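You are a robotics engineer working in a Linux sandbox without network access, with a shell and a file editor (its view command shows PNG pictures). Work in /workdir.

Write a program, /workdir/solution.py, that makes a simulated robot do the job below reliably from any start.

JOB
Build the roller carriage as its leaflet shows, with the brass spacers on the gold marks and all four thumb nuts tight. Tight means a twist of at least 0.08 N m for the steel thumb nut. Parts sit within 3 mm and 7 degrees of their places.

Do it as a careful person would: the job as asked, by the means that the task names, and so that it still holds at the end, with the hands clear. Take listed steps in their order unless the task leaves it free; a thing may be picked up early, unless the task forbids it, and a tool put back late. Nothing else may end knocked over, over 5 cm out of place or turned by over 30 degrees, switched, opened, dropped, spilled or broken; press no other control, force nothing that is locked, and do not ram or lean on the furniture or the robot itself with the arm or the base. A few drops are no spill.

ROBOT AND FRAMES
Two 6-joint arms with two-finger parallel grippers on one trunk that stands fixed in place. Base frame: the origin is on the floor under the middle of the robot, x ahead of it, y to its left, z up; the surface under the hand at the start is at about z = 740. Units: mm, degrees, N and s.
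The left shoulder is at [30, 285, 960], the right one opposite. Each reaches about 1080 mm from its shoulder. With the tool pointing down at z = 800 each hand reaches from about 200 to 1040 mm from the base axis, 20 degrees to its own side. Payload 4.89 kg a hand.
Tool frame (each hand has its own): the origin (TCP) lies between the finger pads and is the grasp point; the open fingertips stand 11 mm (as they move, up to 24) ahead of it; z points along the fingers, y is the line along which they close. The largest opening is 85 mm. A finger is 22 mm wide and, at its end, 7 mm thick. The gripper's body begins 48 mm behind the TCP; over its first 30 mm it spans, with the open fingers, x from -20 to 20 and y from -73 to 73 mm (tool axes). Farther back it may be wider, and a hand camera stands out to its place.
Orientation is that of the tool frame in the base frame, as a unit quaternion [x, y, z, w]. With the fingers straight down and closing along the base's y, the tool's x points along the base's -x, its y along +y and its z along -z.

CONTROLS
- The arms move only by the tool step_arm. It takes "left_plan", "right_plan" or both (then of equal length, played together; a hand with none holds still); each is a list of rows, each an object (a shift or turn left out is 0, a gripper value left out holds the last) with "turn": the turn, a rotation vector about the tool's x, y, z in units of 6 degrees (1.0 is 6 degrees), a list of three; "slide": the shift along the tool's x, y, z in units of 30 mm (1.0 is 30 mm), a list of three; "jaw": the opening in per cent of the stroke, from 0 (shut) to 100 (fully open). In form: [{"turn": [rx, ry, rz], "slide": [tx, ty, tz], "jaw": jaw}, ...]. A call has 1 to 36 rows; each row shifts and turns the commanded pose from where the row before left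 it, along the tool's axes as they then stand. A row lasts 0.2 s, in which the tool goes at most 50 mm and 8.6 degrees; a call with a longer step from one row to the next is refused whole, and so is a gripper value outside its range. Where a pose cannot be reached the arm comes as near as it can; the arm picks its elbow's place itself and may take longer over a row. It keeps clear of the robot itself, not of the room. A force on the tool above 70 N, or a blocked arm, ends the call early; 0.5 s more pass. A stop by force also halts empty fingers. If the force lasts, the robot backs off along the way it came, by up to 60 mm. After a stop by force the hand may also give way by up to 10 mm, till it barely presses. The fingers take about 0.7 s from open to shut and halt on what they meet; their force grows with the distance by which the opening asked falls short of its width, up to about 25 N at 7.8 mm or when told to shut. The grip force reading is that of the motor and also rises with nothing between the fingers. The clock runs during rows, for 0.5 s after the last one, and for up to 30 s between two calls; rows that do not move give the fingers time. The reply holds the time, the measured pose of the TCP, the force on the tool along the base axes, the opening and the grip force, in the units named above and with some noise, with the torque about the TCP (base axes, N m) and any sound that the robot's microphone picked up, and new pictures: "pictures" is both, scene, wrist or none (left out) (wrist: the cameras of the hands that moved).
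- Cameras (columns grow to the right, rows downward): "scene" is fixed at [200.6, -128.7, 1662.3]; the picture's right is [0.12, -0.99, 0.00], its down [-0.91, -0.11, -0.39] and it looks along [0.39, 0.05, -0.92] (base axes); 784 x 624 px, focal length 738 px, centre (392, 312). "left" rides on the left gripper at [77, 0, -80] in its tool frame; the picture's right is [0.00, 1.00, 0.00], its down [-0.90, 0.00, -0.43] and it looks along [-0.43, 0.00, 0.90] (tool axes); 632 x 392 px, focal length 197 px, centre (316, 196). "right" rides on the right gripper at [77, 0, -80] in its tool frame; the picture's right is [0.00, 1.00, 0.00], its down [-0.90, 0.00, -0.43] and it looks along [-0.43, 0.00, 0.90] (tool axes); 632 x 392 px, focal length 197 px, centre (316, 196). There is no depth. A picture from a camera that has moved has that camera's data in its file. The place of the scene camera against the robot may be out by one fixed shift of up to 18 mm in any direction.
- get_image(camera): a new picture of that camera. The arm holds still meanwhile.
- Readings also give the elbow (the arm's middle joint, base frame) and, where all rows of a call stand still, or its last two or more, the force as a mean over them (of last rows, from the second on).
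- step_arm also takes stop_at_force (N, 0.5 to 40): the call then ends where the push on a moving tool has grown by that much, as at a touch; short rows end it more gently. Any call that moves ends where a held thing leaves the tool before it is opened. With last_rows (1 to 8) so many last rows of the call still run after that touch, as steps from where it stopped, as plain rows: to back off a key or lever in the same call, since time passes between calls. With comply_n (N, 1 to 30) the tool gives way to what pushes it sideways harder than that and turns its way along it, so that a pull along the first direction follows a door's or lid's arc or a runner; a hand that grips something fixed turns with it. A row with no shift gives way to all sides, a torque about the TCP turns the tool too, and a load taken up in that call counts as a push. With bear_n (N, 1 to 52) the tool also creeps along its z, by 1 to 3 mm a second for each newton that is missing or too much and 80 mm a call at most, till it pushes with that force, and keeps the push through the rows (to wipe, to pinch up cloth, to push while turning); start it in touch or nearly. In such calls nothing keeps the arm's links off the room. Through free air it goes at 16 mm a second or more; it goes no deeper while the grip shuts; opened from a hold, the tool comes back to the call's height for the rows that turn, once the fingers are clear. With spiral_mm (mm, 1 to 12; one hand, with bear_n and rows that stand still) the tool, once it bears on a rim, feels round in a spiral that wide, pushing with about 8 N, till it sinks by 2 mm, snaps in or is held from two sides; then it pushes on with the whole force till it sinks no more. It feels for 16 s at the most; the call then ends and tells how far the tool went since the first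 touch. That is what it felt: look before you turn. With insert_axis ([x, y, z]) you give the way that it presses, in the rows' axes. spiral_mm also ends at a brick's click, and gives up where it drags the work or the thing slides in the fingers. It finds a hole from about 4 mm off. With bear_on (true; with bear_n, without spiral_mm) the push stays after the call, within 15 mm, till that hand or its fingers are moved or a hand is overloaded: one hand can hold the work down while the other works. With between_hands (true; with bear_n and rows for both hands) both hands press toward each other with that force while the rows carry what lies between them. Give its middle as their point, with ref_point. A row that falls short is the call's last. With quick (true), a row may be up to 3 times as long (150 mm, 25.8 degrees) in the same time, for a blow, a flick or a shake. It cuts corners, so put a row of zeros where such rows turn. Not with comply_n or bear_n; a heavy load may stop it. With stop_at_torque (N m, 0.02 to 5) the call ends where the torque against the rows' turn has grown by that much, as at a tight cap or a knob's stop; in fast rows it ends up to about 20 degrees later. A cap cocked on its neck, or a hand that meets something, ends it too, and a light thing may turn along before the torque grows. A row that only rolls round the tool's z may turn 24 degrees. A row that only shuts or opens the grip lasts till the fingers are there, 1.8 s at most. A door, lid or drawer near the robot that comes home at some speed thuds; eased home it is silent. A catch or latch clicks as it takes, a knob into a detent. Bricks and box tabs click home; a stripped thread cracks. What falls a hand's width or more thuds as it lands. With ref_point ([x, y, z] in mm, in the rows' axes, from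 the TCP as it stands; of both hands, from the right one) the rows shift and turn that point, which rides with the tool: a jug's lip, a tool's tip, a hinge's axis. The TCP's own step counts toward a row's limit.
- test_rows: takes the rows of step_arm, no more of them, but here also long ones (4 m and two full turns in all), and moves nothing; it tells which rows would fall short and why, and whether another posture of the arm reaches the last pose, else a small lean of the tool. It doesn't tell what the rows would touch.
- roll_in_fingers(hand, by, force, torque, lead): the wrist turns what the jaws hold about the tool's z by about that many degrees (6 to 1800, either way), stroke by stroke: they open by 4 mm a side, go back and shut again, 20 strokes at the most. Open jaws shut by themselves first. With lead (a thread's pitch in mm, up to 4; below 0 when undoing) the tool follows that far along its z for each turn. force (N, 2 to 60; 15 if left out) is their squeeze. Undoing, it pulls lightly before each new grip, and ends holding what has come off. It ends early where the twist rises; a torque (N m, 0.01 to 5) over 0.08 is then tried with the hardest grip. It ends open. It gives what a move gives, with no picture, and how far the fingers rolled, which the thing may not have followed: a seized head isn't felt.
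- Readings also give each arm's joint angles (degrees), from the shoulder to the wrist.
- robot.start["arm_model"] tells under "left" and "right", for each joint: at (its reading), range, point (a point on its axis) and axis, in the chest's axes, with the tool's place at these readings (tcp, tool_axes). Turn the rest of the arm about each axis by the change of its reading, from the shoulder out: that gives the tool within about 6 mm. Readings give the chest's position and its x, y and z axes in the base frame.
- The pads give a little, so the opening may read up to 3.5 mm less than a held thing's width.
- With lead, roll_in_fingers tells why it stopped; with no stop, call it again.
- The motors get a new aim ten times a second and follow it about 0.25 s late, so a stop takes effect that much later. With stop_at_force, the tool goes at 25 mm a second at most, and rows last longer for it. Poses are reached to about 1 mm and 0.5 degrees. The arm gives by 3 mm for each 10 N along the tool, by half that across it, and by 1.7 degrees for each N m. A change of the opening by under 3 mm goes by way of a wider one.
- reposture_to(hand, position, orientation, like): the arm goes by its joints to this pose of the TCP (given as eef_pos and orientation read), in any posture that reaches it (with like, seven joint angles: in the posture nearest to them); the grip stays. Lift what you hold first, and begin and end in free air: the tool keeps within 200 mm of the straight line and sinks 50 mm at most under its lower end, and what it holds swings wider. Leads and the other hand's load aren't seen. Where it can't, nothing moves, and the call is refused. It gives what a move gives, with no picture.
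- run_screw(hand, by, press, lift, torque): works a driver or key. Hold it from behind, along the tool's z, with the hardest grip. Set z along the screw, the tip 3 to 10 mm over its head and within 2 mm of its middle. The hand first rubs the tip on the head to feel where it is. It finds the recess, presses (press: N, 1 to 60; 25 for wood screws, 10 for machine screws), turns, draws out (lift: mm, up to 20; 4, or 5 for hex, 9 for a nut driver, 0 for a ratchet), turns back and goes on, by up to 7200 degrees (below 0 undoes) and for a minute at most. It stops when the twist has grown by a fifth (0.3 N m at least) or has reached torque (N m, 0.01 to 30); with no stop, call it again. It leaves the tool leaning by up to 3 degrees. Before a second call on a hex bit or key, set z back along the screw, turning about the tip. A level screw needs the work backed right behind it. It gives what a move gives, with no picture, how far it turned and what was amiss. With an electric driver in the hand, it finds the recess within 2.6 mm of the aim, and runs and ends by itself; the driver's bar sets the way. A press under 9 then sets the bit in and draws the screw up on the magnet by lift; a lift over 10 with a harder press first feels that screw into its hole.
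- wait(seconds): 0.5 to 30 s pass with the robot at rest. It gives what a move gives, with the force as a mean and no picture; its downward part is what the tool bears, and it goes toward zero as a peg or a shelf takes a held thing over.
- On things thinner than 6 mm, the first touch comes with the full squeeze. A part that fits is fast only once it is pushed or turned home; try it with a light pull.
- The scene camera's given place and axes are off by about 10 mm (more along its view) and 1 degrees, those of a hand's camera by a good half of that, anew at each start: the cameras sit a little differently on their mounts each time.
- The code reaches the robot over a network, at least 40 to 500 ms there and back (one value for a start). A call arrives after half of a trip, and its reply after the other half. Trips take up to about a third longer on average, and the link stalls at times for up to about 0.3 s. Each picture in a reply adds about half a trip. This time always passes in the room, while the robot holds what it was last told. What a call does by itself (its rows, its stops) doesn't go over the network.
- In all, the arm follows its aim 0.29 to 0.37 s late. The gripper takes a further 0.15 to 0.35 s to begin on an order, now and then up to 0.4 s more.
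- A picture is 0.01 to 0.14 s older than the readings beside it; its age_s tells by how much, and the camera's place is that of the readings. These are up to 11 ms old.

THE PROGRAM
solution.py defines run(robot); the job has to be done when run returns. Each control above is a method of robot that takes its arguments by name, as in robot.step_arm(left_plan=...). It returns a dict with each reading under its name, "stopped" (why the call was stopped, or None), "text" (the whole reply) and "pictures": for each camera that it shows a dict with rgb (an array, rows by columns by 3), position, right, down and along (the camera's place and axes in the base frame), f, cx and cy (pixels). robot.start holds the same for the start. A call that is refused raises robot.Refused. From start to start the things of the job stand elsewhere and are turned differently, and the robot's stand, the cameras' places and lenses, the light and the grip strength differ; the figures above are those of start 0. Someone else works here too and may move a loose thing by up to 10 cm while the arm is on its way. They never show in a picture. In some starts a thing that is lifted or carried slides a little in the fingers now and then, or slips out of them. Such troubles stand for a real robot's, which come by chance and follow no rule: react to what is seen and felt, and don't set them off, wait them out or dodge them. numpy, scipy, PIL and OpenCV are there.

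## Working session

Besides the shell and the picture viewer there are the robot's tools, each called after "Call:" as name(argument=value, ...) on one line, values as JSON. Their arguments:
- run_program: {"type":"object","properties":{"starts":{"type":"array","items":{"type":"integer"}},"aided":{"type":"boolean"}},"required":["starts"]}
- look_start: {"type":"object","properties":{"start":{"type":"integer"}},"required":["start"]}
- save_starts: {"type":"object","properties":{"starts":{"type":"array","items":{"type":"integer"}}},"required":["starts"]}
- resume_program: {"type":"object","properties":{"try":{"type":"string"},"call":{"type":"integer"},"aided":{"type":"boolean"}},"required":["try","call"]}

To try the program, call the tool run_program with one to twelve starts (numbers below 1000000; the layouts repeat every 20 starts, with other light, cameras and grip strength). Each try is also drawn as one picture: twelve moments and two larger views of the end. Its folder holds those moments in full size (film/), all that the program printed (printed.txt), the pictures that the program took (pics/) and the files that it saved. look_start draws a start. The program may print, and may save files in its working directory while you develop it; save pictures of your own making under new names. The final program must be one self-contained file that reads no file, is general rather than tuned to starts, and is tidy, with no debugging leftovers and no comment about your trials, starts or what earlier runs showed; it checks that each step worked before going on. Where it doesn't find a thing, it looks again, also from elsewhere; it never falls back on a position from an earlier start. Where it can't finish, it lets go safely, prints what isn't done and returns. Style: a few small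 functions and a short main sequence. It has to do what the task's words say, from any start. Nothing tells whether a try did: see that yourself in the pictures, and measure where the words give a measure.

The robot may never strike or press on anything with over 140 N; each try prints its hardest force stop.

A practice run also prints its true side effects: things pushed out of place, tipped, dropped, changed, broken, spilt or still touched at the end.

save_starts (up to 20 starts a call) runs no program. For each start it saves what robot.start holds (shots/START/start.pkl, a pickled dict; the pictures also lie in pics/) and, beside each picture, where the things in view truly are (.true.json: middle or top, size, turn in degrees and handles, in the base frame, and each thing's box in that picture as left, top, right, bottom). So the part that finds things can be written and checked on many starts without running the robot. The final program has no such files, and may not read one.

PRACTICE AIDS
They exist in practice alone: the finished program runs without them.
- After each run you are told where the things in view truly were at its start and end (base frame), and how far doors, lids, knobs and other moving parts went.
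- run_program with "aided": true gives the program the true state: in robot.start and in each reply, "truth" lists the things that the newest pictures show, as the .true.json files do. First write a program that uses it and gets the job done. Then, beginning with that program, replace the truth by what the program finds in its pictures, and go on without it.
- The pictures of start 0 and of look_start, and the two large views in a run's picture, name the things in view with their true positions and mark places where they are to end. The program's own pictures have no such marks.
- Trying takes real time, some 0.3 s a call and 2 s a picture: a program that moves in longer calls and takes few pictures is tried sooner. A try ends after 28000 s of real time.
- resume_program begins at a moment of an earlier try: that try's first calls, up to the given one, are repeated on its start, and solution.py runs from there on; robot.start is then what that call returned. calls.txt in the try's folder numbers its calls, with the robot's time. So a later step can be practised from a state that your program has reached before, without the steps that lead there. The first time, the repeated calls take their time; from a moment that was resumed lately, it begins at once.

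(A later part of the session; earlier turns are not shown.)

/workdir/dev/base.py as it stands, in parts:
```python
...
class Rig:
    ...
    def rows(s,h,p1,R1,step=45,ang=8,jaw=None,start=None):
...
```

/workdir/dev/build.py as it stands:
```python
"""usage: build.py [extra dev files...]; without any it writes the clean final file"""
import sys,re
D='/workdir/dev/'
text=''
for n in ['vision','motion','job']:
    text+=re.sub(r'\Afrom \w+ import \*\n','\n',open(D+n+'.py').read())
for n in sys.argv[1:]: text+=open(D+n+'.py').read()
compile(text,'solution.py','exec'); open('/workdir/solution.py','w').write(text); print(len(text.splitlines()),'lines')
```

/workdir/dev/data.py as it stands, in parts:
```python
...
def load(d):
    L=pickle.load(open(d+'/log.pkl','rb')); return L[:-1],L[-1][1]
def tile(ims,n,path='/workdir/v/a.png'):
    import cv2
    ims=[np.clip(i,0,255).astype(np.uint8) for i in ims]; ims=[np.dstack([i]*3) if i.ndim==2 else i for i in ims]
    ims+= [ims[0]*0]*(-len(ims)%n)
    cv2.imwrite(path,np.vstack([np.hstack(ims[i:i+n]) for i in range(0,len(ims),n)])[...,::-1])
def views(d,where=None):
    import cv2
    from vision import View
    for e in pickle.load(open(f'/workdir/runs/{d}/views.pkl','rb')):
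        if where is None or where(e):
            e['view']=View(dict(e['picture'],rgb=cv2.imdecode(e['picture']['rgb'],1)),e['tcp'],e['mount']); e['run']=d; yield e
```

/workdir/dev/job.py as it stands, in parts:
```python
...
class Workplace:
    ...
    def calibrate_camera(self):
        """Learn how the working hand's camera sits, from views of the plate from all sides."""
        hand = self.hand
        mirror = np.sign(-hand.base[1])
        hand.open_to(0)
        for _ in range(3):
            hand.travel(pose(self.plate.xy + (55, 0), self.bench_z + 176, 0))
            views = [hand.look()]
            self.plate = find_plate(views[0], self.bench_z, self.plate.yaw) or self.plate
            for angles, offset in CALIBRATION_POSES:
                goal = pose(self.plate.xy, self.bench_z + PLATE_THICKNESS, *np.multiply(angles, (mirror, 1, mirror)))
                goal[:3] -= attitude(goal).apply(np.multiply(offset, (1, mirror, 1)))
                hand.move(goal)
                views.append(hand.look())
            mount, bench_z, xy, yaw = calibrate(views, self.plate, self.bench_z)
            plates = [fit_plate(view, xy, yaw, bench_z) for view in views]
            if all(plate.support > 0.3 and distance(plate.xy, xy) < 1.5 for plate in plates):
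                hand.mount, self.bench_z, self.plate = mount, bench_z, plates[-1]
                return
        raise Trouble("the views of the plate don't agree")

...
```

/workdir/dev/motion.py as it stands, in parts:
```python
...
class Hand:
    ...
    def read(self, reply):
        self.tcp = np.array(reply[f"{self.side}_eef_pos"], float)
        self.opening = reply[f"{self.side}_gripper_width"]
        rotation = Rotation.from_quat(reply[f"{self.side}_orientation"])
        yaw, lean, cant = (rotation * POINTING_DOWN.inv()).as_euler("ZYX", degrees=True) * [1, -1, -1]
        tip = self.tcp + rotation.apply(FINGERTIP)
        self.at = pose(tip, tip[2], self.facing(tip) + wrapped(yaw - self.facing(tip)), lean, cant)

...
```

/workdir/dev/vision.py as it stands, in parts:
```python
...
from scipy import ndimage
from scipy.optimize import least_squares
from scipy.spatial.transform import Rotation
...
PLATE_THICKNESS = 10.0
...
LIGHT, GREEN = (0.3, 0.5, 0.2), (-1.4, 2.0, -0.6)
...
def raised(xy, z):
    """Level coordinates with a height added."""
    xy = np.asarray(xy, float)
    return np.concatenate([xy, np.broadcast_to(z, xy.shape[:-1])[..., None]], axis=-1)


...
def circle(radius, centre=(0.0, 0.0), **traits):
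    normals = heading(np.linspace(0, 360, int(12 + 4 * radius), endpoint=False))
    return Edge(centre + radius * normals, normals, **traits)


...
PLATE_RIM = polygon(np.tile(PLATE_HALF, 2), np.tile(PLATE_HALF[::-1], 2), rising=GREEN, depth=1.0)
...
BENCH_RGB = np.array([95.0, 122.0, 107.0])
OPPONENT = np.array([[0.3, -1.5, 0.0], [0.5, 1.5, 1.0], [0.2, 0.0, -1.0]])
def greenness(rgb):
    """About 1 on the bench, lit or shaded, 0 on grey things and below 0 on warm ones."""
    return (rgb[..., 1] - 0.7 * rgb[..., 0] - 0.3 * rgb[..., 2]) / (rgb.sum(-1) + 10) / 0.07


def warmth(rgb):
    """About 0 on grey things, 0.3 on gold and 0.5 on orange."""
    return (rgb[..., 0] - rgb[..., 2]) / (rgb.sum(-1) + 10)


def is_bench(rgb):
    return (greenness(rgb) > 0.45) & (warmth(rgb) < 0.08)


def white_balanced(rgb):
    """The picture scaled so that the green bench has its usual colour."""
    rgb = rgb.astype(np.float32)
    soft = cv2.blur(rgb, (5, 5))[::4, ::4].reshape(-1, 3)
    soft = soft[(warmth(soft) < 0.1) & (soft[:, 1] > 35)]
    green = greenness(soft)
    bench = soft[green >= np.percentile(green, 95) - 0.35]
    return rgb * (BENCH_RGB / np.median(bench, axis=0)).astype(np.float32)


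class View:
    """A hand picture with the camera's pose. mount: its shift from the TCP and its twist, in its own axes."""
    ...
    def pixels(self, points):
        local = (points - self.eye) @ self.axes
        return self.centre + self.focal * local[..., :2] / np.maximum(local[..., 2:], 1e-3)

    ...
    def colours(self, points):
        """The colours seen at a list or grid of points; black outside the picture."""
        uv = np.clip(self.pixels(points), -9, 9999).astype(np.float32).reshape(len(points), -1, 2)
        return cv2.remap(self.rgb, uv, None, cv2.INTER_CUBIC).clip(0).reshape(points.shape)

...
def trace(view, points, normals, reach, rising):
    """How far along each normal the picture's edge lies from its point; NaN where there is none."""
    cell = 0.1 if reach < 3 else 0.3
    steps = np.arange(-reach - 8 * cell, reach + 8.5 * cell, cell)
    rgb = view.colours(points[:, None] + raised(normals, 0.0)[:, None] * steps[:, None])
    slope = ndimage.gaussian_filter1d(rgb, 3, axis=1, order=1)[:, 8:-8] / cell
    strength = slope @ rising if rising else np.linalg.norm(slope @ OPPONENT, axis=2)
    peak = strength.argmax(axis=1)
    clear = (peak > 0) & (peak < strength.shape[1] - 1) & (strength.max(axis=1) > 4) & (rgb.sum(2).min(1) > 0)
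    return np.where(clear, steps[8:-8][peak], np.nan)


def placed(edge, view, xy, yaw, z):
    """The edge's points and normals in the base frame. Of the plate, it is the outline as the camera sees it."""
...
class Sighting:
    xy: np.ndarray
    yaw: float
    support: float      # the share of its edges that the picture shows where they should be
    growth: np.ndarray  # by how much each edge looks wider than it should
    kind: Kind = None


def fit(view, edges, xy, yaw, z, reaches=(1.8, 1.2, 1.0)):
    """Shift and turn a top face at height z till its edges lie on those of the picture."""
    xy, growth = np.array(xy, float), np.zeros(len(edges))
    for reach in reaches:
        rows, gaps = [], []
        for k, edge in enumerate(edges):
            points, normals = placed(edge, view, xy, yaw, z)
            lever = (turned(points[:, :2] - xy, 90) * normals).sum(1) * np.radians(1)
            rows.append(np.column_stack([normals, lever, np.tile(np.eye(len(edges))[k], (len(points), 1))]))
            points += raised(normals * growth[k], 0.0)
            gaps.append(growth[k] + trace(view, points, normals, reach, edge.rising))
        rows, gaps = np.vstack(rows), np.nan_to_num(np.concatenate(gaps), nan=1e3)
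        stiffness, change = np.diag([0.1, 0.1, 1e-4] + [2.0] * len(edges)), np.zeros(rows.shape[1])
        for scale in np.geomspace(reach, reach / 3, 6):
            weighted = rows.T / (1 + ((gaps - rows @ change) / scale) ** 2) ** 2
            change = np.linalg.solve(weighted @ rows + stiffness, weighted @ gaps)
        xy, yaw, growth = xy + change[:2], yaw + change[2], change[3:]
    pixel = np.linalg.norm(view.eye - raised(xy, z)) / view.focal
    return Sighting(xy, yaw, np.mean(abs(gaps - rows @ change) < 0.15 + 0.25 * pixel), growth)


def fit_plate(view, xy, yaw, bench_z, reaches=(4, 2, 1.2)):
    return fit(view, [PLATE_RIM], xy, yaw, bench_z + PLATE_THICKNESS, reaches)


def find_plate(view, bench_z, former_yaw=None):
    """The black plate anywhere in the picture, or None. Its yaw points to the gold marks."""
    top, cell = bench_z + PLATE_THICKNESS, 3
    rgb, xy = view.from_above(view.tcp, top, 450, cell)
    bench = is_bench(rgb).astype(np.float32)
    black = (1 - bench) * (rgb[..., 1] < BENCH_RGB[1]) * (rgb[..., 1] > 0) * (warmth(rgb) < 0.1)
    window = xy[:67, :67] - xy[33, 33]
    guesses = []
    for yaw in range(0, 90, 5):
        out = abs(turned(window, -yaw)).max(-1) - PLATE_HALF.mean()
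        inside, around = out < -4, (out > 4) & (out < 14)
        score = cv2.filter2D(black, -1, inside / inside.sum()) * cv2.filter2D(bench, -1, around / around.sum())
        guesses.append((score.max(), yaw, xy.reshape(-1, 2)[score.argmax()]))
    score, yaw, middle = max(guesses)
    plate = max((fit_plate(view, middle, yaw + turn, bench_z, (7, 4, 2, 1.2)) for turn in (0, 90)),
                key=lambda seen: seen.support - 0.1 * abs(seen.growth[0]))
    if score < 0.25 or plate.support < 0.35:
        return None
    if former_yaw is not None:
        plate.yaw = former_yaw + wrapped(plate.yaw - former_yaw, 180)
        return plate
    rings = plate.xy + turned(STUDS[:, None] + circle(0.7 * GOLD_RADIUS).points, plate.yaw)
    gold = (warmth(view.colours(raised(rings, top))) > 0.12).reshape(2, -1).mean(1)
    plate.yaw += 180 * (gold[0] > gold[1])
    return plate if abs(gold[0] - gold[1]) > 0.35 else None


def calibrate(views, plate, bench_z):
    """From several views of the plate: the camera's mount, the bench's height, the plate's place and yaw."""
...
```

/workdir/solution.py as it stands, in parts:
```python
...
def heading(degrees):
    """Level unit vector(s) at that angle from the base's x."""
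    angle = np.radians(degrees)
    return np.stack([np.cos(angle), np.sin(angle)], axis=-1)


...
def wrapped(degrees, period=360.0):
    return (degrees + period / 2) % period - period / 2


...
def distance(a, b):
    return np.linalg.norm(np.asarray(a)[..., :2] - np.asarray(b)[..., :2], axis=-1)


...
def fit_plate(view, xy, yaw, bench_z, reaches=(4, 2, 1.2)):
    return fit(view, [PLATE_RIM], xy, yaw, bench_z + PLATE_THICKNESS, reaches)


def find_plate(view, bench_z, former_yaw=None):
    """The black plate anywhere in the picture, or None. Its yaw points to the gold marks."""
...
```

```bash
cd /workdir && cat runs/011_start6/m.txt runs/011_start9/m.txt
```

```text
0.02           sd [0. 0. 0.] [ 3.  -0.7 -1.4] [ 3.  -0.7 -1.4] [ 3.  -0.7 -1.4] [ 3.  -0.7 -1.4] [ 3.  -0.7 -1.4] [ 3.  -0.7 -1.4]
0.1            sd [0.4 0.1 0.5] [ 1.8 -0.7 -1.5] [ 1.8 -0.7 -1.7] [ 1.8 -0.7 -1.6] [ 1.  -0.4 -0.5] [ 1.  -0.4 -0.5] [ 1.  -0.4 -0.6]
0.4            sd [0.1 0.5 0.5] [ 1.   0.6 -0.1] [ 1.   0.6 -0.5] [ 0.8 -0.4  0.1] [1.2 0.6 0.5] [1.2 0.6 0.9] [ 1.  -0.5  0.5]
1              sd [0.3 0.1 0.2] [-0.  -0.4  0.5] [-0.1 -0.6  0.7] [ 0.3 -0.3  0.4] [ 0.1 -0.6  0.6] [ 0.1 -0.6  0.5] [ 0.8 -0.5  0.2]
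2              sd [0.5 0.5 0.4] [ 0.8 -0.5  0.3] [ 0.8  0.5 -0.7] [0.8 0.5 0.2] [-0.2  0.7 -0.7] [-0.4 -0.4 -0.2] [-0.1 -0.4 -0.4]
5              sd [0.6 0.5 0.6] [-1.4 -0.2 -0.6] [-1.1 -0.4 -1.3] [-0.4 -1.2 -0.6] [ 0.4 -1.4 -0.2] [-0.3 -0.5  0.6] [-0.4 -0.4  0.1]
20             sd [0.2 0.9 0.6] [-0.3 -1.3  1. ] [-0.9 -1.2 -0.1] [-0.8 -1.   0.3] [-0.7 -0.  -0.8] [-0.4  1.3  0.2] [-0.6  0.1 -0.7]
2x10           sd [0.4 0.5 0.6] [ 0.4 -0.  -0.3] [ 0.4 -0.7 -0.9] [-0.2  0.2  0.5] [-0.2 -0.1  0.5] [0.4 0.1 0.3] [-0.5  1.  -0.6]
2x10 guarded   sd [0.2 0.5 0.6] [-0.4  0.3  1. ] [-0.2  0.3 -0.6] [ 0.1 -0.5 -0.5] [-0.  -0.8 -0.3] [ 0.2  0.5 -0.6] [-0.1  0.2 -0.5]
1x20           sd [0.4 0.7 0.4] [-0.1  0.7 -0.2] [ 0.2  0.4 -0.3] [-0.6  0.7 -0.5] [-0.6  0.3 -0.1] [-0.4 -0.2 -1.3] [ 0.3 -1.2 -0.1]
.5x20          sd [0.4 0.4 0.6] [ 0.5 -0.7 -0.2] [-0.5  0.3  0.2] [ 0.6 -0.   0.3] [ 0.8  0.1 -0.2] [-0.  -0.5 -1.3] [ 0.5  0.2 -1.2]
2x28           sd [0.3 0.6 0.4] [ 0.6  0.4 -0.4] [ 0.9 -1.1 -0.8] [ 1.2 -0.4  0.3] [ 0.4 -0.7 -0.3]
20+.1          sd [1.1 0.5 0.6] [-0.3  0.4 -0.8] [ 1.9  0.2 -0.9] [ 1.7 -0.8  0.4] [ 0.6 -0.6  0.3] [-0.8 -0.5  0. ] [-0.9 -0.6  0.7]
20+.1x3        sd [0.4 0.4 0.5] [ 0.5  1.1 -0.4] [ 0.5  0.5 -1. ] [0.6 0.6 0.2] [ 0.4  1.6 -0.2] [-0.1  1.1 -1.3] [-0.4  0.8 -0.1]
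20+.1x8        sd [0.3 0.2 0.2] [0.4 0.1 0.1] [-0.4  0.3  0.3] [0.1 0.1 0.4] [-0.4 -0.   0.2] [0.5 0.3 0.1] [-0.1 -0.4  0.8]
40x2           sd [1.5 1.4 2.1] [1.  0.6 2.3] [ 0.1 -0.1  1.6] [1.8 0.9 2.8] [-1.7  3.5  3.9] [-0.7  2.9  1.8] [ 2.6  0.1 -2.7]
ease           sd [0.2 0.5 0.5] [-0.3  0.6 -0.5] [-0.5  0.5 -1.2] [-0.1 -0.6  0.2] [-0.7  0.4 -0.2] [-0.2 -0.1  0. ] [-0.2  0.7 -0.6]
yaw7x5         sd [0.5 0.6 0.4] [0.  0.7 0.3] [ 0.6  1.3 -0.4] [ 0.7 -0.2  0.4] [ 0.1 -0.   0.4] [-0.8  0.8 -0.5] [-0.2 -0.2 -0.5]
yaw23x4        sd [0.6 0.5 0.4] [-0.2 -0.8 -0.5] [0.1 0.2 0.3] [-0.6 -0.8  0.3] [ 0.3 -0.6  0.4] [ 0.5  0.3 -0.4] [ 1.3 -0.8 -0.1]
0.02           sd [0. 0. 0.] [-0.7 -0.3  0. ] [-0.7 -0.3 -0.1] [-0.7 -0.3 -0.1] [-0.7 -0.3 -0.1] [-0.7 -0.3 -0.1] [-0.7 -0.3 -0.1]
0.1            sd [0.4 0.4 0.1] [-0.7 -0.3  0. ] [-0.2  0.4 -0.3] [-0.1  0.4 -0.1] [-0.1  0.4 -0.3] [ 0.6 -0.4  0. ] [ 0.5 -0.3 -0.1]
0.4            sd [0.4 0.4 0.6] [0.  0.4 0.4] [0.  0.3 0. ] [-0.7 -0.3  0.5] [-0.9 -0.3 -1.1] [ 0.2  0.6 -0.9] [ 0.   0.7 -0.1]
1              sd [0.2 0.3 0.1] [-0.1  0.5  0. ] [-0.1  0.1  0. ] [ 0.   0.4 -0.2] [ 0.6 -0.4  0.2] [ 0.   0.5 -0.2] [0.1 0.5 0. ]
2              sd [0.3 0.5 0.6] [ 0.1  0.4 -0.3] [ 0.   0.3 -0.3] [-0.6  1.3 -1.5] [0.  0.5 0.1] [-0.7 -0.2 -1.5] [-0.6 -0.3 -0.9]
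5              sd [0.4 0.5 0.2] [ 0.   0.5 -0.3] [0.1 0.5 0.1] [-0.6  1.2 -0.4] [-0.7  1.1 -0.5] [-0.7  1.3 -0.5] [-0.8  0.1 -0.6]
20             sd [0.6 0.8 0.5] [-0.6 -0.3  0.1] [ 0.  -0.3 -0.4] [ 1.4 -0.4 -0.9] [-0.1  1.2 -0.5] [ 0.5  1.7 -0.7] [ 0.3  0.2 -1.4]
2x10           sd [0.7 0.3 0.4] [0.3 0.3 0.6] [-1.3  0.5 -0.2] [0.5 0.2 0.6] [0.2 0.1 0.2] [-0.6  1.   0.6] [ 0.4  0.3 -0.4]
2x10 guarded   sd [0.2 0.6 0.5] [-0.2  0.9 -0.8] [-0.1 -0.9  0.1] [-0.1  0.4 -0.1] [ 0.1  0.1 -0.5] [-0.4  0.   0.3] [ 0.2 -0.4  0.8]
1x20           sd [0.5 0.4 0.7] [ 0.5 -0.6  0.1] [-0.5 -1.3  0. ] [-0.5 -0.1  0.9] [ 1.  -0.7  0.3] [ 0.2 -0.1 -0.9] [ 0.3 -0.1 -1.3]
.5x20          sd [0.4 0.5 0.5] [0.7 1.1 0.1] [ 0.4 -0.2 -0.5] [-0.4  0.5 -0.1] [-0.2  0.3  1. ] [0.  0.  0.2] [-0.2 -0.5  0.8]
2x28           sd [0.4 0.3 0.2] [ 0.4 -0.1  0.2] [-0.3 -0.1  0.5] [-0.6 -0.6  0.3] [0.1 0.2 0.6]
20+.1          sd [0.3 0.5 0.4] [-0.1  0.4 -0.4] [ 0.2  0.5 -0.6] [ 0.7 -0.3  0.1] [ 0.7 -0.3  0.5] [ 0.   0.8 -0.4] [ 0.3  0.8 -0.3]
20+.1x3        sd [0.5 0.5 0.5] [-0.5  0.1  0. ] [ 0.9  0.  -0.4] [ 0.   0.9 -0.1] [ 0.2 -0.5 -0.6] [-0.2  0.5  1. ] [ 0.9 -0.2  0.4]
20+.1x8        sd [0.7 0.7 0.6] [ 0.3 -0.6  0.2] [ 0.8  1.  -0.7] [-0.1 -0.6  0.6] [ 1.3 -1.   0.2] [ 1.1 -0.1 -0.7] [-0.7 -0.7 -0.8]
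40x2           sd [0.7 0.8 0.7] [-2.2 -0.2  0.3] [-1.8 -0.6 -0.7] [-0.7  1.3  0.8] [-0.5 -0.4 -1.3] [-1.5  0.1 -0.6] [-2.5 -1.2 -0.3]
ease           sd [0.7 0.6 0.5] [-1.  -1.5  0.1] [-0.5 -0.4 -0.5] [-0.3  0.   0.9] [0.2 0.3 0.1] [ 1.1 -1.   0.2] [ 0.  -0.4  0.7]
yaw7x5         sd [0.5 0.4 0.3] [-0.7  0.9 -0.1] [0.9 0.5 0.3] [-0.1 -0.1 -0.5] [ 0.1 -0.1 -0.3] [ 0.  -0.4  0. ] [0.6 0.5 0.2]
yaw23x4        sd [0.4 0.3 0.5] [ 0.9 -0.8  1.1] [ 1.2 -0.6 -0.1] [ 0.8 -0.4 -0.3] [ 0.2 -0.1  0.7] [0.4 0.  0.5] [0.1 0.2 0.9]
```

```bash
cd /workdir
grep "check_plate" runs/010_start8/log.txt | tail -22 | head -10; cat > dev/t8.py <<'E'
from job import *; from data import *
import sys,vision
np.set_printoptions(suppress=True,precision=2,linewidth=190)
rng=np.random.default_rng(0)
E=[e for d in sys.argv[1:] for e in views(d,lambda e:'check_plate' in e['stack'] and 'survey' not in e['stack'] and e['call']%2)]
print(len(E))
for off in (0,2,4,6,10,20):
  for reaches in ((4,2,1.2),(7,4,2,1.2)):
    good=[];bad=[]
    for e in E:
        P=[t for t in e['truth'] if 'plate' in t['name']][0]
        f=fit_plate(e['view'],P['centre'][:2]+off*heading(rng.uniform(0,360)),P['yaw']+rng.normal()*off/4,e['bench_z'],reaches)
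        (good if distance(f.xy,P['centre'])<1.6 and abs(wrapped(f.yaw-P['yaw']))<1.2 else bad).append((f.support,abs(f.growth[0])))
    print(off,reaches,len(good),len(bad),good and np.percentile(good,[0,50,100],axis=0).T.ravel(),bad and np.percentile(bad,[0,50,100],axis=0).T.ravel())
r=[]
for e in E:
    P=[t for t in e['truth'] if 'plate' in t['name']][0]; f=find_plate(e['view'],e['bench_z'],P['yaw'])
    r.append(-1 if f is None else distance(f.xy,P['centre']))
print(np.array(r).round(1))
E
python3 dev/t8.py 010_start6 010_start8
```

```text
[403 808s rt1008]   < check_plate  < [565.52 147.86] yaw 43.4 sup 0.36 gr [-0.01]>
[407 813s rt1015]   < check_plate  < [565.81 147.81] yaw 43.0 sup 0.42 gr [-0.12]>
[412 824s rt1047]   < check_plate  < [566.05 147.83] yaw 43.2 sup 0.43 gr [-0.36]>
[424 848s rt1071]   < check_plate  < [565.95 149.9 ] yaw 43.0 sup 0.46 gr [-1.31]>
[427 851s rt1077]   < check_plate  < [566.17 148.83] yaw 43.0 sup 0.51 gr [-0.69]>
[432 856s rt1084]   < check_plate  < [566.27 148.84] yaw 43.0 sup 0.51 gr [-0.62]>
[439 863s rt1093]   < check_plate  < [566.25 149.18] yaw 43.1 sup 0.47 gr [-0.98]>
[445 874s rt1126]   < check_plate  < [566.66 149.84] yaw 42.7 sup 0.44 gr [-0.42]>
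[457 899s rt1154]   < check_plate  < [565.26 147.89] yaw 43.0 sup 0.54 gr [0.27]>
[459 901s rt1158]   < check_plate  < [564.03 146.31] yaw 41.9 sup 0.34 gr [-0.65]>
50
0 (4, 2, 1.2) 43 7 [0.36 0.7  0.88 0.01 0.15 0.97] [0.34 0.57 0.72 0.14 0.4  1.03]
0 (7, 4, 2, 1.2) 30 20 [0.44 0.72 0.9  0.01 0.14 0.88] [0.27 0.47 0.74 0.15 1.01 2.18]
2 (4, 2, 1.2) 38 12 [0.38 0.71 0.92 0.01 0.15 0.98] [0.25 0.45 0.71 0.15 0.62 1.83]
2 (7, 4, 2, 1.2) 32 18 [0.46 0.72 0.88 0.02 0.14 0.88] [0.32 0.51 0.72 0.14 1.02 1.91]
4 (4, 2, 1.2) 36 14 [0.36 0.71 0.89 0.02 0.13 0.46] [0.25 0.43 0.64 0.05 0.3  1.89]
4 (7, 4, 2, 1.2) 31 19 [0.44 0.71 0.89 0.01 0.13 0.9 ] [0.21 0.44 0.75 0.02 0.83 2.21]
6 (4, 2, 1.2) 10 40 [0.36 0.7  0.87 0.02 0.2  0.3 ] [0.24 0.43 0.6  0.01 0.17 1.63]
6 (7, 4, 2, 1.2) 33 17 [0.36 0.71 0.9  0.02 0.14 1.01] [0.22 0.47 0.75 0.15 0.84 2.18]
10 (4, 2, 1.2) 0 50 [] [0.02 0.3  0.61 0.   0.17 1.51]
10 (7, 4, 2, 1.2) 12 38 [0.46 0.74 0.9  0.02 0.15 1.  ] [0.11 0.37 0.63 0.01 0.21 1.91]
20 (4, 2, 1.2) 0 50 [] [0.01 0.08 0.49 0.02 0.14 1.44]
20 (7, 4, 2, 1.2) 0 50 [] [0.03 0.15 0.43 0.   0.14 1.76]
[ 0.6  0.7  0.3  0.2  0.6  0.2  0.7  0.3  0.3  0.7  0.5  0.6 -1.  -1.  -1.  -1.  -1.  -1.  -1.  -1.  -1.  -1.   0.6  0.5  0.5  0.3  0.2  0.2  0.2  0.4  0.4  0.6  0.6  0.5  0.6  0.2 -1.
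 -1.  -1.  -1.  -1.  -1.  -1.   3.7  3.4  3.3  3.4  2.9 -1.  -1. ]
```

```bash
cd /workdir && python3 - <<'E'
s=open('dev/vision.py').read()
old=s[s.index("    slope = ndimage.gaussian_filter1d(rgb, 3"):s.index("    peak = strength.argmax")]
s=s.replace(old,'''    tones = (rgb @ rising).clip(10) if rising else rgb @ OPPONENT
    slope = ndimage.gaussian_filter1d(tones, 3, axis=1, order=1)[:, 8:-8] / cell
    strength = slope if rising else np.linalg.norm(slope, axis=2)
''')
old=s[s.index("    return Sighting(xy, yaw, np.mean("):s.index("def fit_plate")]
s=s.replace(old,'''    agrees, normals = abs(gaps - rows @ change) < 0.25 + 0.25 * pixel, rows[:, :2]
    support = eigvalsh(normals[agrees].T @ normals[agrees], normals.T @ normals)[0]
    return Sighting(xy, yaw, support, growth)


''')
s=s.replace("from scipy.optimize","from scipy.linalg import eigvalsh\nfrom scipy.optimize")
s=s.replace("# the share of its edges that the picture shows where they should be","# the share of its edges seen where they should be, in the direction where it is least")
open('dev/vision.py','w').write(s)
E
python3 dev/t8.py 010_start6 010_start8
```

```text
50
0 (4, 2, 1.2) 43 7 [0.4  0.68 0.93 0.   0.06 0.87] [0.13 0.46 0.5  1.03 1.16 1.86]
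0 (7, 4, 2, 1.2) 40 10 [0.4  0.7  0.94 0.01 0.06 0.86] [0.26 0.4  0.53 1.03 1.79 2.58]
2 (4, 2, 1.2) 43 7 [0.39 0.71 0.93 0.   0.06 0.86] [0.21 0.47 0.54 1.04 1.17 1.81]
2 (7, 4, 2, 1.2) 40 10 [0.37 0.71 0.94 0.   0.07 0.87] [0.26 0.41 0.53 1.04 1.79 2.58]
4 (4, 2, 1.2) 44 6 [0.4  0.68 0.94 0.   0.06 0.86] [0.07 0.47 0.5  0.07 1.09 1.84]
4 (7, 4, 2, 1.2) 39 11 [0.42 0.72 0.93 0.   0.06 0.87] [0.28 0.43 0.51 0.32 1.17 1.9 ]
6 (4, 2, 1.2) 14 36 [0.44 0.68 0.88 0.   0.08 0.87] [0.01 0.07 0.5  0.   0.09 1.86]
6 (7, 4, 2, 1.2) 40 10 [0.4  0.71 0.93 0.   0.07 0.87] [0.16 0.42 0.54 0.18 1.46 1.91]
10 (4, 2, 1.2) 0 50 [] [-0.    0.04  0.43  0.    0.07  1.93]
10 (7, 4, 2, 1.2) 14 36 [0.32 0.79 0.94 0.01 0.05 0.91] [0.   0.07 0.49 0.   0.13 2.59]
20 (4, 2, 1.2) 0 50 [] [-0.    0.03  0.18  0.    0.09  1.86]
20 (7, 4, 2, 1.2) 0 50 [] [-0.    0.03  0.16  0.    0.07  1.89]
[ 0.6  0.7  0.3  0.2  0.6  0.2  0.7  0.3  0.3  0.7  0.5  0.6 -1.  -1.  -1.  -1.  -1.  -1.  -1.  -1.  -1.  -1.   0.6  0.7  0.6  0.3  0.1  0.2  0.2  0.5  0.5  0.8  0.7  0.6  0.6  0.3 -1.
 -1.  -1.  -1.  -1.  -1.  -1.   5.4  5.7  5.6  5.6  5.8 -1.  -1. ]
```

```bash
cd /workdir && cat > dev/t9.py <<'E'
from job import *; from data import *
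import sys
E=[e for d in sys.argv[1:] for e in views(d,lambda e:'check_plate' in e['stack'] and 'survey' not in e['stack'] and e['step'][2]>30)]
ims=[];last=0
for e in E:
    if abs(e['at'][3]-last)<3: continue
    last=e['at'][3]
    P=[t for t in e['truth'] if 'plate' in t['name']][0]; v=e['view']
    f=fit_plate(v,np.array(P['centre'][:2]),P['yaw'],e['bench_z'])
    im=cv2.resize(v.rgb,None,fx=1.5,fy=1.5,interpolation=cv2.INTER_CUBIC)*1.4
    pts,nr=placed(PLATE_RIM,v,np.array(P['centre'][:2]),P['yaw'],e['bench_z']+10); g=trace(v,pts,nr,4,GREEN); ok=~np.isnan(g)
    for p in v.pixels((pts+raised(nr*g[:,None],0))[ok]): cv2.circle(im,tuple(np.round(p*1.5+.25).astype(int).tolist()),1,(255,0,255),-1)
    im=im[:440,250:700].copy(); cv2.putText(im,f"{e['call']} {f.support:.2f} {distance(f.xy,P['centre']):.1f}",(2,14),0,.5,(255,255,0),1); ims.append(im)
tile(ims,4)
E
python3 dev/t9.py 010_start6 010_start8
```

```text
(no output)
```

View /workdir/v/a.png

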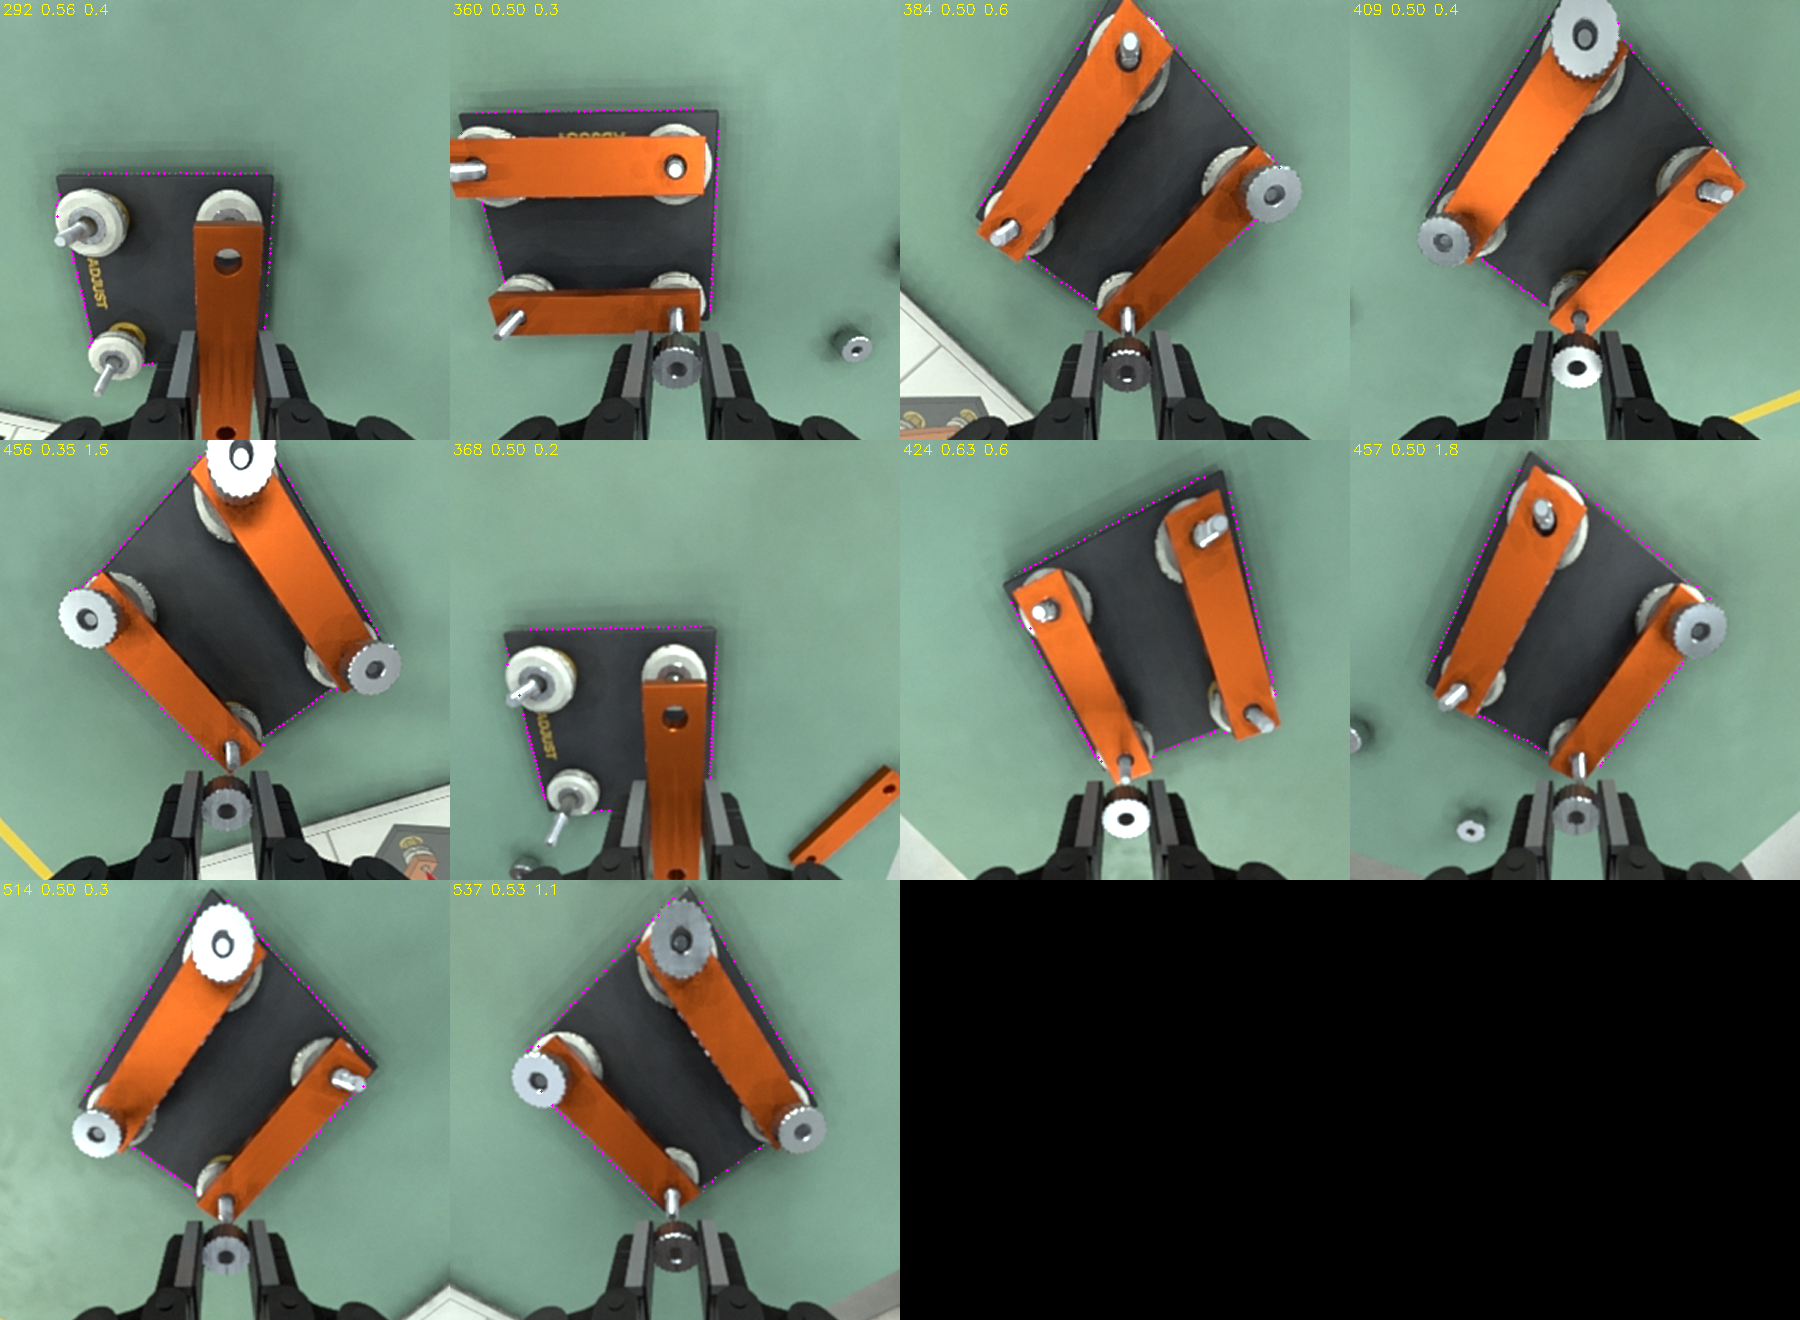

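```bash
cd /workdir && python3 - <<'E'
s=open('dev/vision.py').read()
s=s.replace('''    return np.where(clear, steps[8:-8][peak], np.nan)
''','''    gaps = steps[8:-8][peak]
    if rising is GREEN:
        clear &= is_plate(view.colours(points + raised(normals * (gaps[:, None] - 2.5), 0.0)))
    return np.where(clear, gaps, np.nan)
''')
s=s.replace('''def white_balanced(''','''def is_plate(rgb):
    return ~is_bench(rgb) & (warmth(rgb) < 0.1) & (rgb[..., 1] > 0) & (rgb[..., 1] < BENCH_RGB[1])


def white_balanced(''')
s=s.replace("reaches=(1.8, 1.2, 1.0)):","reaches=(1.8, 1.2, 1.0), firmness=2.0):").replace("[2.0] * len(edges)","[firmness] * len(edges)")
s=s.replace('''def fit_plate(view, xy, yaw, bench_z, reaches=(4, 2, 1.2)):
    return fit(view, [PLATE_RIM], xy, yaw, bench_z + PLATE_THICKNESS, reaches)''','''def fit_plate(view, xy, yaw, bench_z, reaches=(10, 6, 3, 1.8, 1.2), firmness=2.0):
    return fit(view, [PLATE_RIM], xy, yaw, bench_z + PLATE_THICKNESS, reaches, firmness)''')
s=s.replace("bench_z, (7, 4, 2, 1.2)) for","bench_z) for")
s=s.replace("black = (1 - bench) * (rgb[..., 1] < BENCH_RGB[1]) * (rgb[..., 1] > 0) * (warmth(rgb) < 0.1)","black = (is_plate(rgb) | (greenness(rgb) < -1)).astype(np.float32)")
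open('dev/vision.py','w').write(s)
E
sed -i 's/for reaches in ((4,2,1.2),(7,4,2,1.2))/for reaches in ((4,2,1.2),(10,6,3,1.8,1.2))/; s/e\[.bench_z.\],reaches)/e["bench_z"],reaches,1e3)/' dev/t8.py; python3 dev/t8.py 010_start6 010_start8
cat > dev/t2.py <<'E'
from vision import *; from data import *
import time,collections
np.set_printoptions(suppress=True,precision=2,linewidth=160)
CAL={}
for d in RUNS:
    L,T=load(d)
    V=lambda r,m=None:View(r['pictures']['right'],r['right_eef_pos'],m)
    P=[t for t in T if 'plate' in t['name']][0]
    found=[find_plate(V(r),740) for tag,r in L[:3]]
    vs=[V(r) for tag,r in L if tag=='cal']
    m,z,xy,yaw=calibrate(vs,found[2] or found[1] or found[0],740)
    F=[fit_plate(v,xy,yaw,z,firmness=1e3) for v in vs]
    print(d[-7:],[None if f is None else (round(float(distance(f.xy,P['centre']))),round(wrapped(f.yaw-P['yaw'])),round(float(f.support),2)) for f in found],np.r_[z-740,xy-P['centre'][:2]],'dev',max(distance(f.xy,xy) for f in F).round(2),'sup',min(f.support for f in F).round(2))
    CAL[d]=np.r_[m,z,xy,yaw]
pickle.dump(CAL,open('v/cal.pkl','wb'))
E
python3 dev/t2.py
```

```text
50
0 (4, 2, 1.2) 50 0 [0.   0.57 0.91 0.   0.   0.01] []
0 (10, 6, 3, 1.8, 1.2) 50 0 [-0.    0.56  0.91  0.    0.    0.01] []
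2 (4, 2, 1.2) 50 0 [-0.    0.56  0.93  0.    0.    0.01] []
2 (10, 6, 3, 1.8, 1.2) 50 0 [0.   0.56 0.91 0.   0.   0.01] []
4 (4, 2, 1.2) 47 3 [-0.    0.65  0.93  0.    0.    0.01] [-0.   -0.    0.04  0.    0.    0.  ]
4 (10, 6, 3, 1.8, 1.2) 50 0 [-0.    0.56  0.91  0.    0.    0.01] []
6 (4, 2, 1.2) 15 35 [0.17 0.5  0.84 0.   0.   0.01] [-0.    0.01  0.03  0.    0.    0.  ]
6 (10, 6, 3, 1.8, 1.2) 50 0 [0.   0.56 0.91 0.   0.   0.01] []
10 (4, 2, 1.2) 0 50 [] [-0.    0.    0.06  0.    0.    0.  ]
10 (10, 6, 3, 1.8, 1.2) 50 0 [0.   0.56 0.91 0.   0.   0.01] []
20 (4, 2, 1.2) 0 50 [] [-0.    0.    0.03  0.    0.    0.  ]
20 (10, 6, 3, 1.8, 1.2) 3 47 [0.44 0.81 0.82 0.   0.01 0.01] [-0.    0.01  0.06  0.    0.    0.  ]
[ 0.6  0.7  0.4  0.2  0.6  0.2  0.7  0.3  0.3  0.7  0.5  0.6  0.5  5.8  0.3  0.4 -1.   0.3  0.3  0.9  0.7  0.6  0.6  0.7  0.6  0.3  0.1  0.2  0.2  0.5  0.5  0.8  0.7  0.6  0.6  0.3  0.2
  0.5  0.2  0.  -1.  -1.  -1.   0.5  0.4  0.5  0.3  0.1  0.9  0.4]
_start1 [None, (1, 0, 0.69), (2, 0, 0.74)] [ 0.09  0.01 -0.31] dev 0.35 sup 0.78
_start2 [None, (12, -1, 0.64), (11, -1, 0.87)] [-0.37  0.08  0.03] dev 0.3 sup 0.66
_start3 [None, (8, 0, 0.41), (5, 0, 0.84)] [-0.32  0.17  0.43] dev 0.31 sup 0.74
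_start4 [None, None, (2, -1, 0.81)] [-0.64 -0.04  0.72] dev 0.43 sup 0.72
_start5 [None, None, (11, 0, 0.69)] [-0.23 -0.26  0.18] dev 0.44 sup 0.6
_start6 [None, (7, -1, 0.54), (5, 0, 0.82)] [-0.62  0.43  0.14] dev 0.47 sup 0.71
_start9 [None, (9, 0, 0.56), (6, 0, 0.96)] [-0.55  0.02  0.38] dev 0.23 sup 0.82
start11 [None, None, (2, 1, 0.6)] [-0.25  0.54 -0.49] dev 0.51 sup 0.57
start12 [None, (4, -1, 0.43), (4, -1, 0.74)] [-0.01  0.39 -0.03] dev 0.35 sup 0.69
start13 [(3, 1, 0.6), None, (1, 1, 0.76)] [-0.37 -0.39  0.02] dev 0.35 sup 0.68
start16 [None, None, (10, 0, 0.78)] [-0.32 -0.1   0.33] dev 0.31 sup 0.65
start18 [None, (2, 0, 0.69), (3, 0, 0.86)] [-0.26 -0.12  0.  ] dev 0.21 sup 0.81
```

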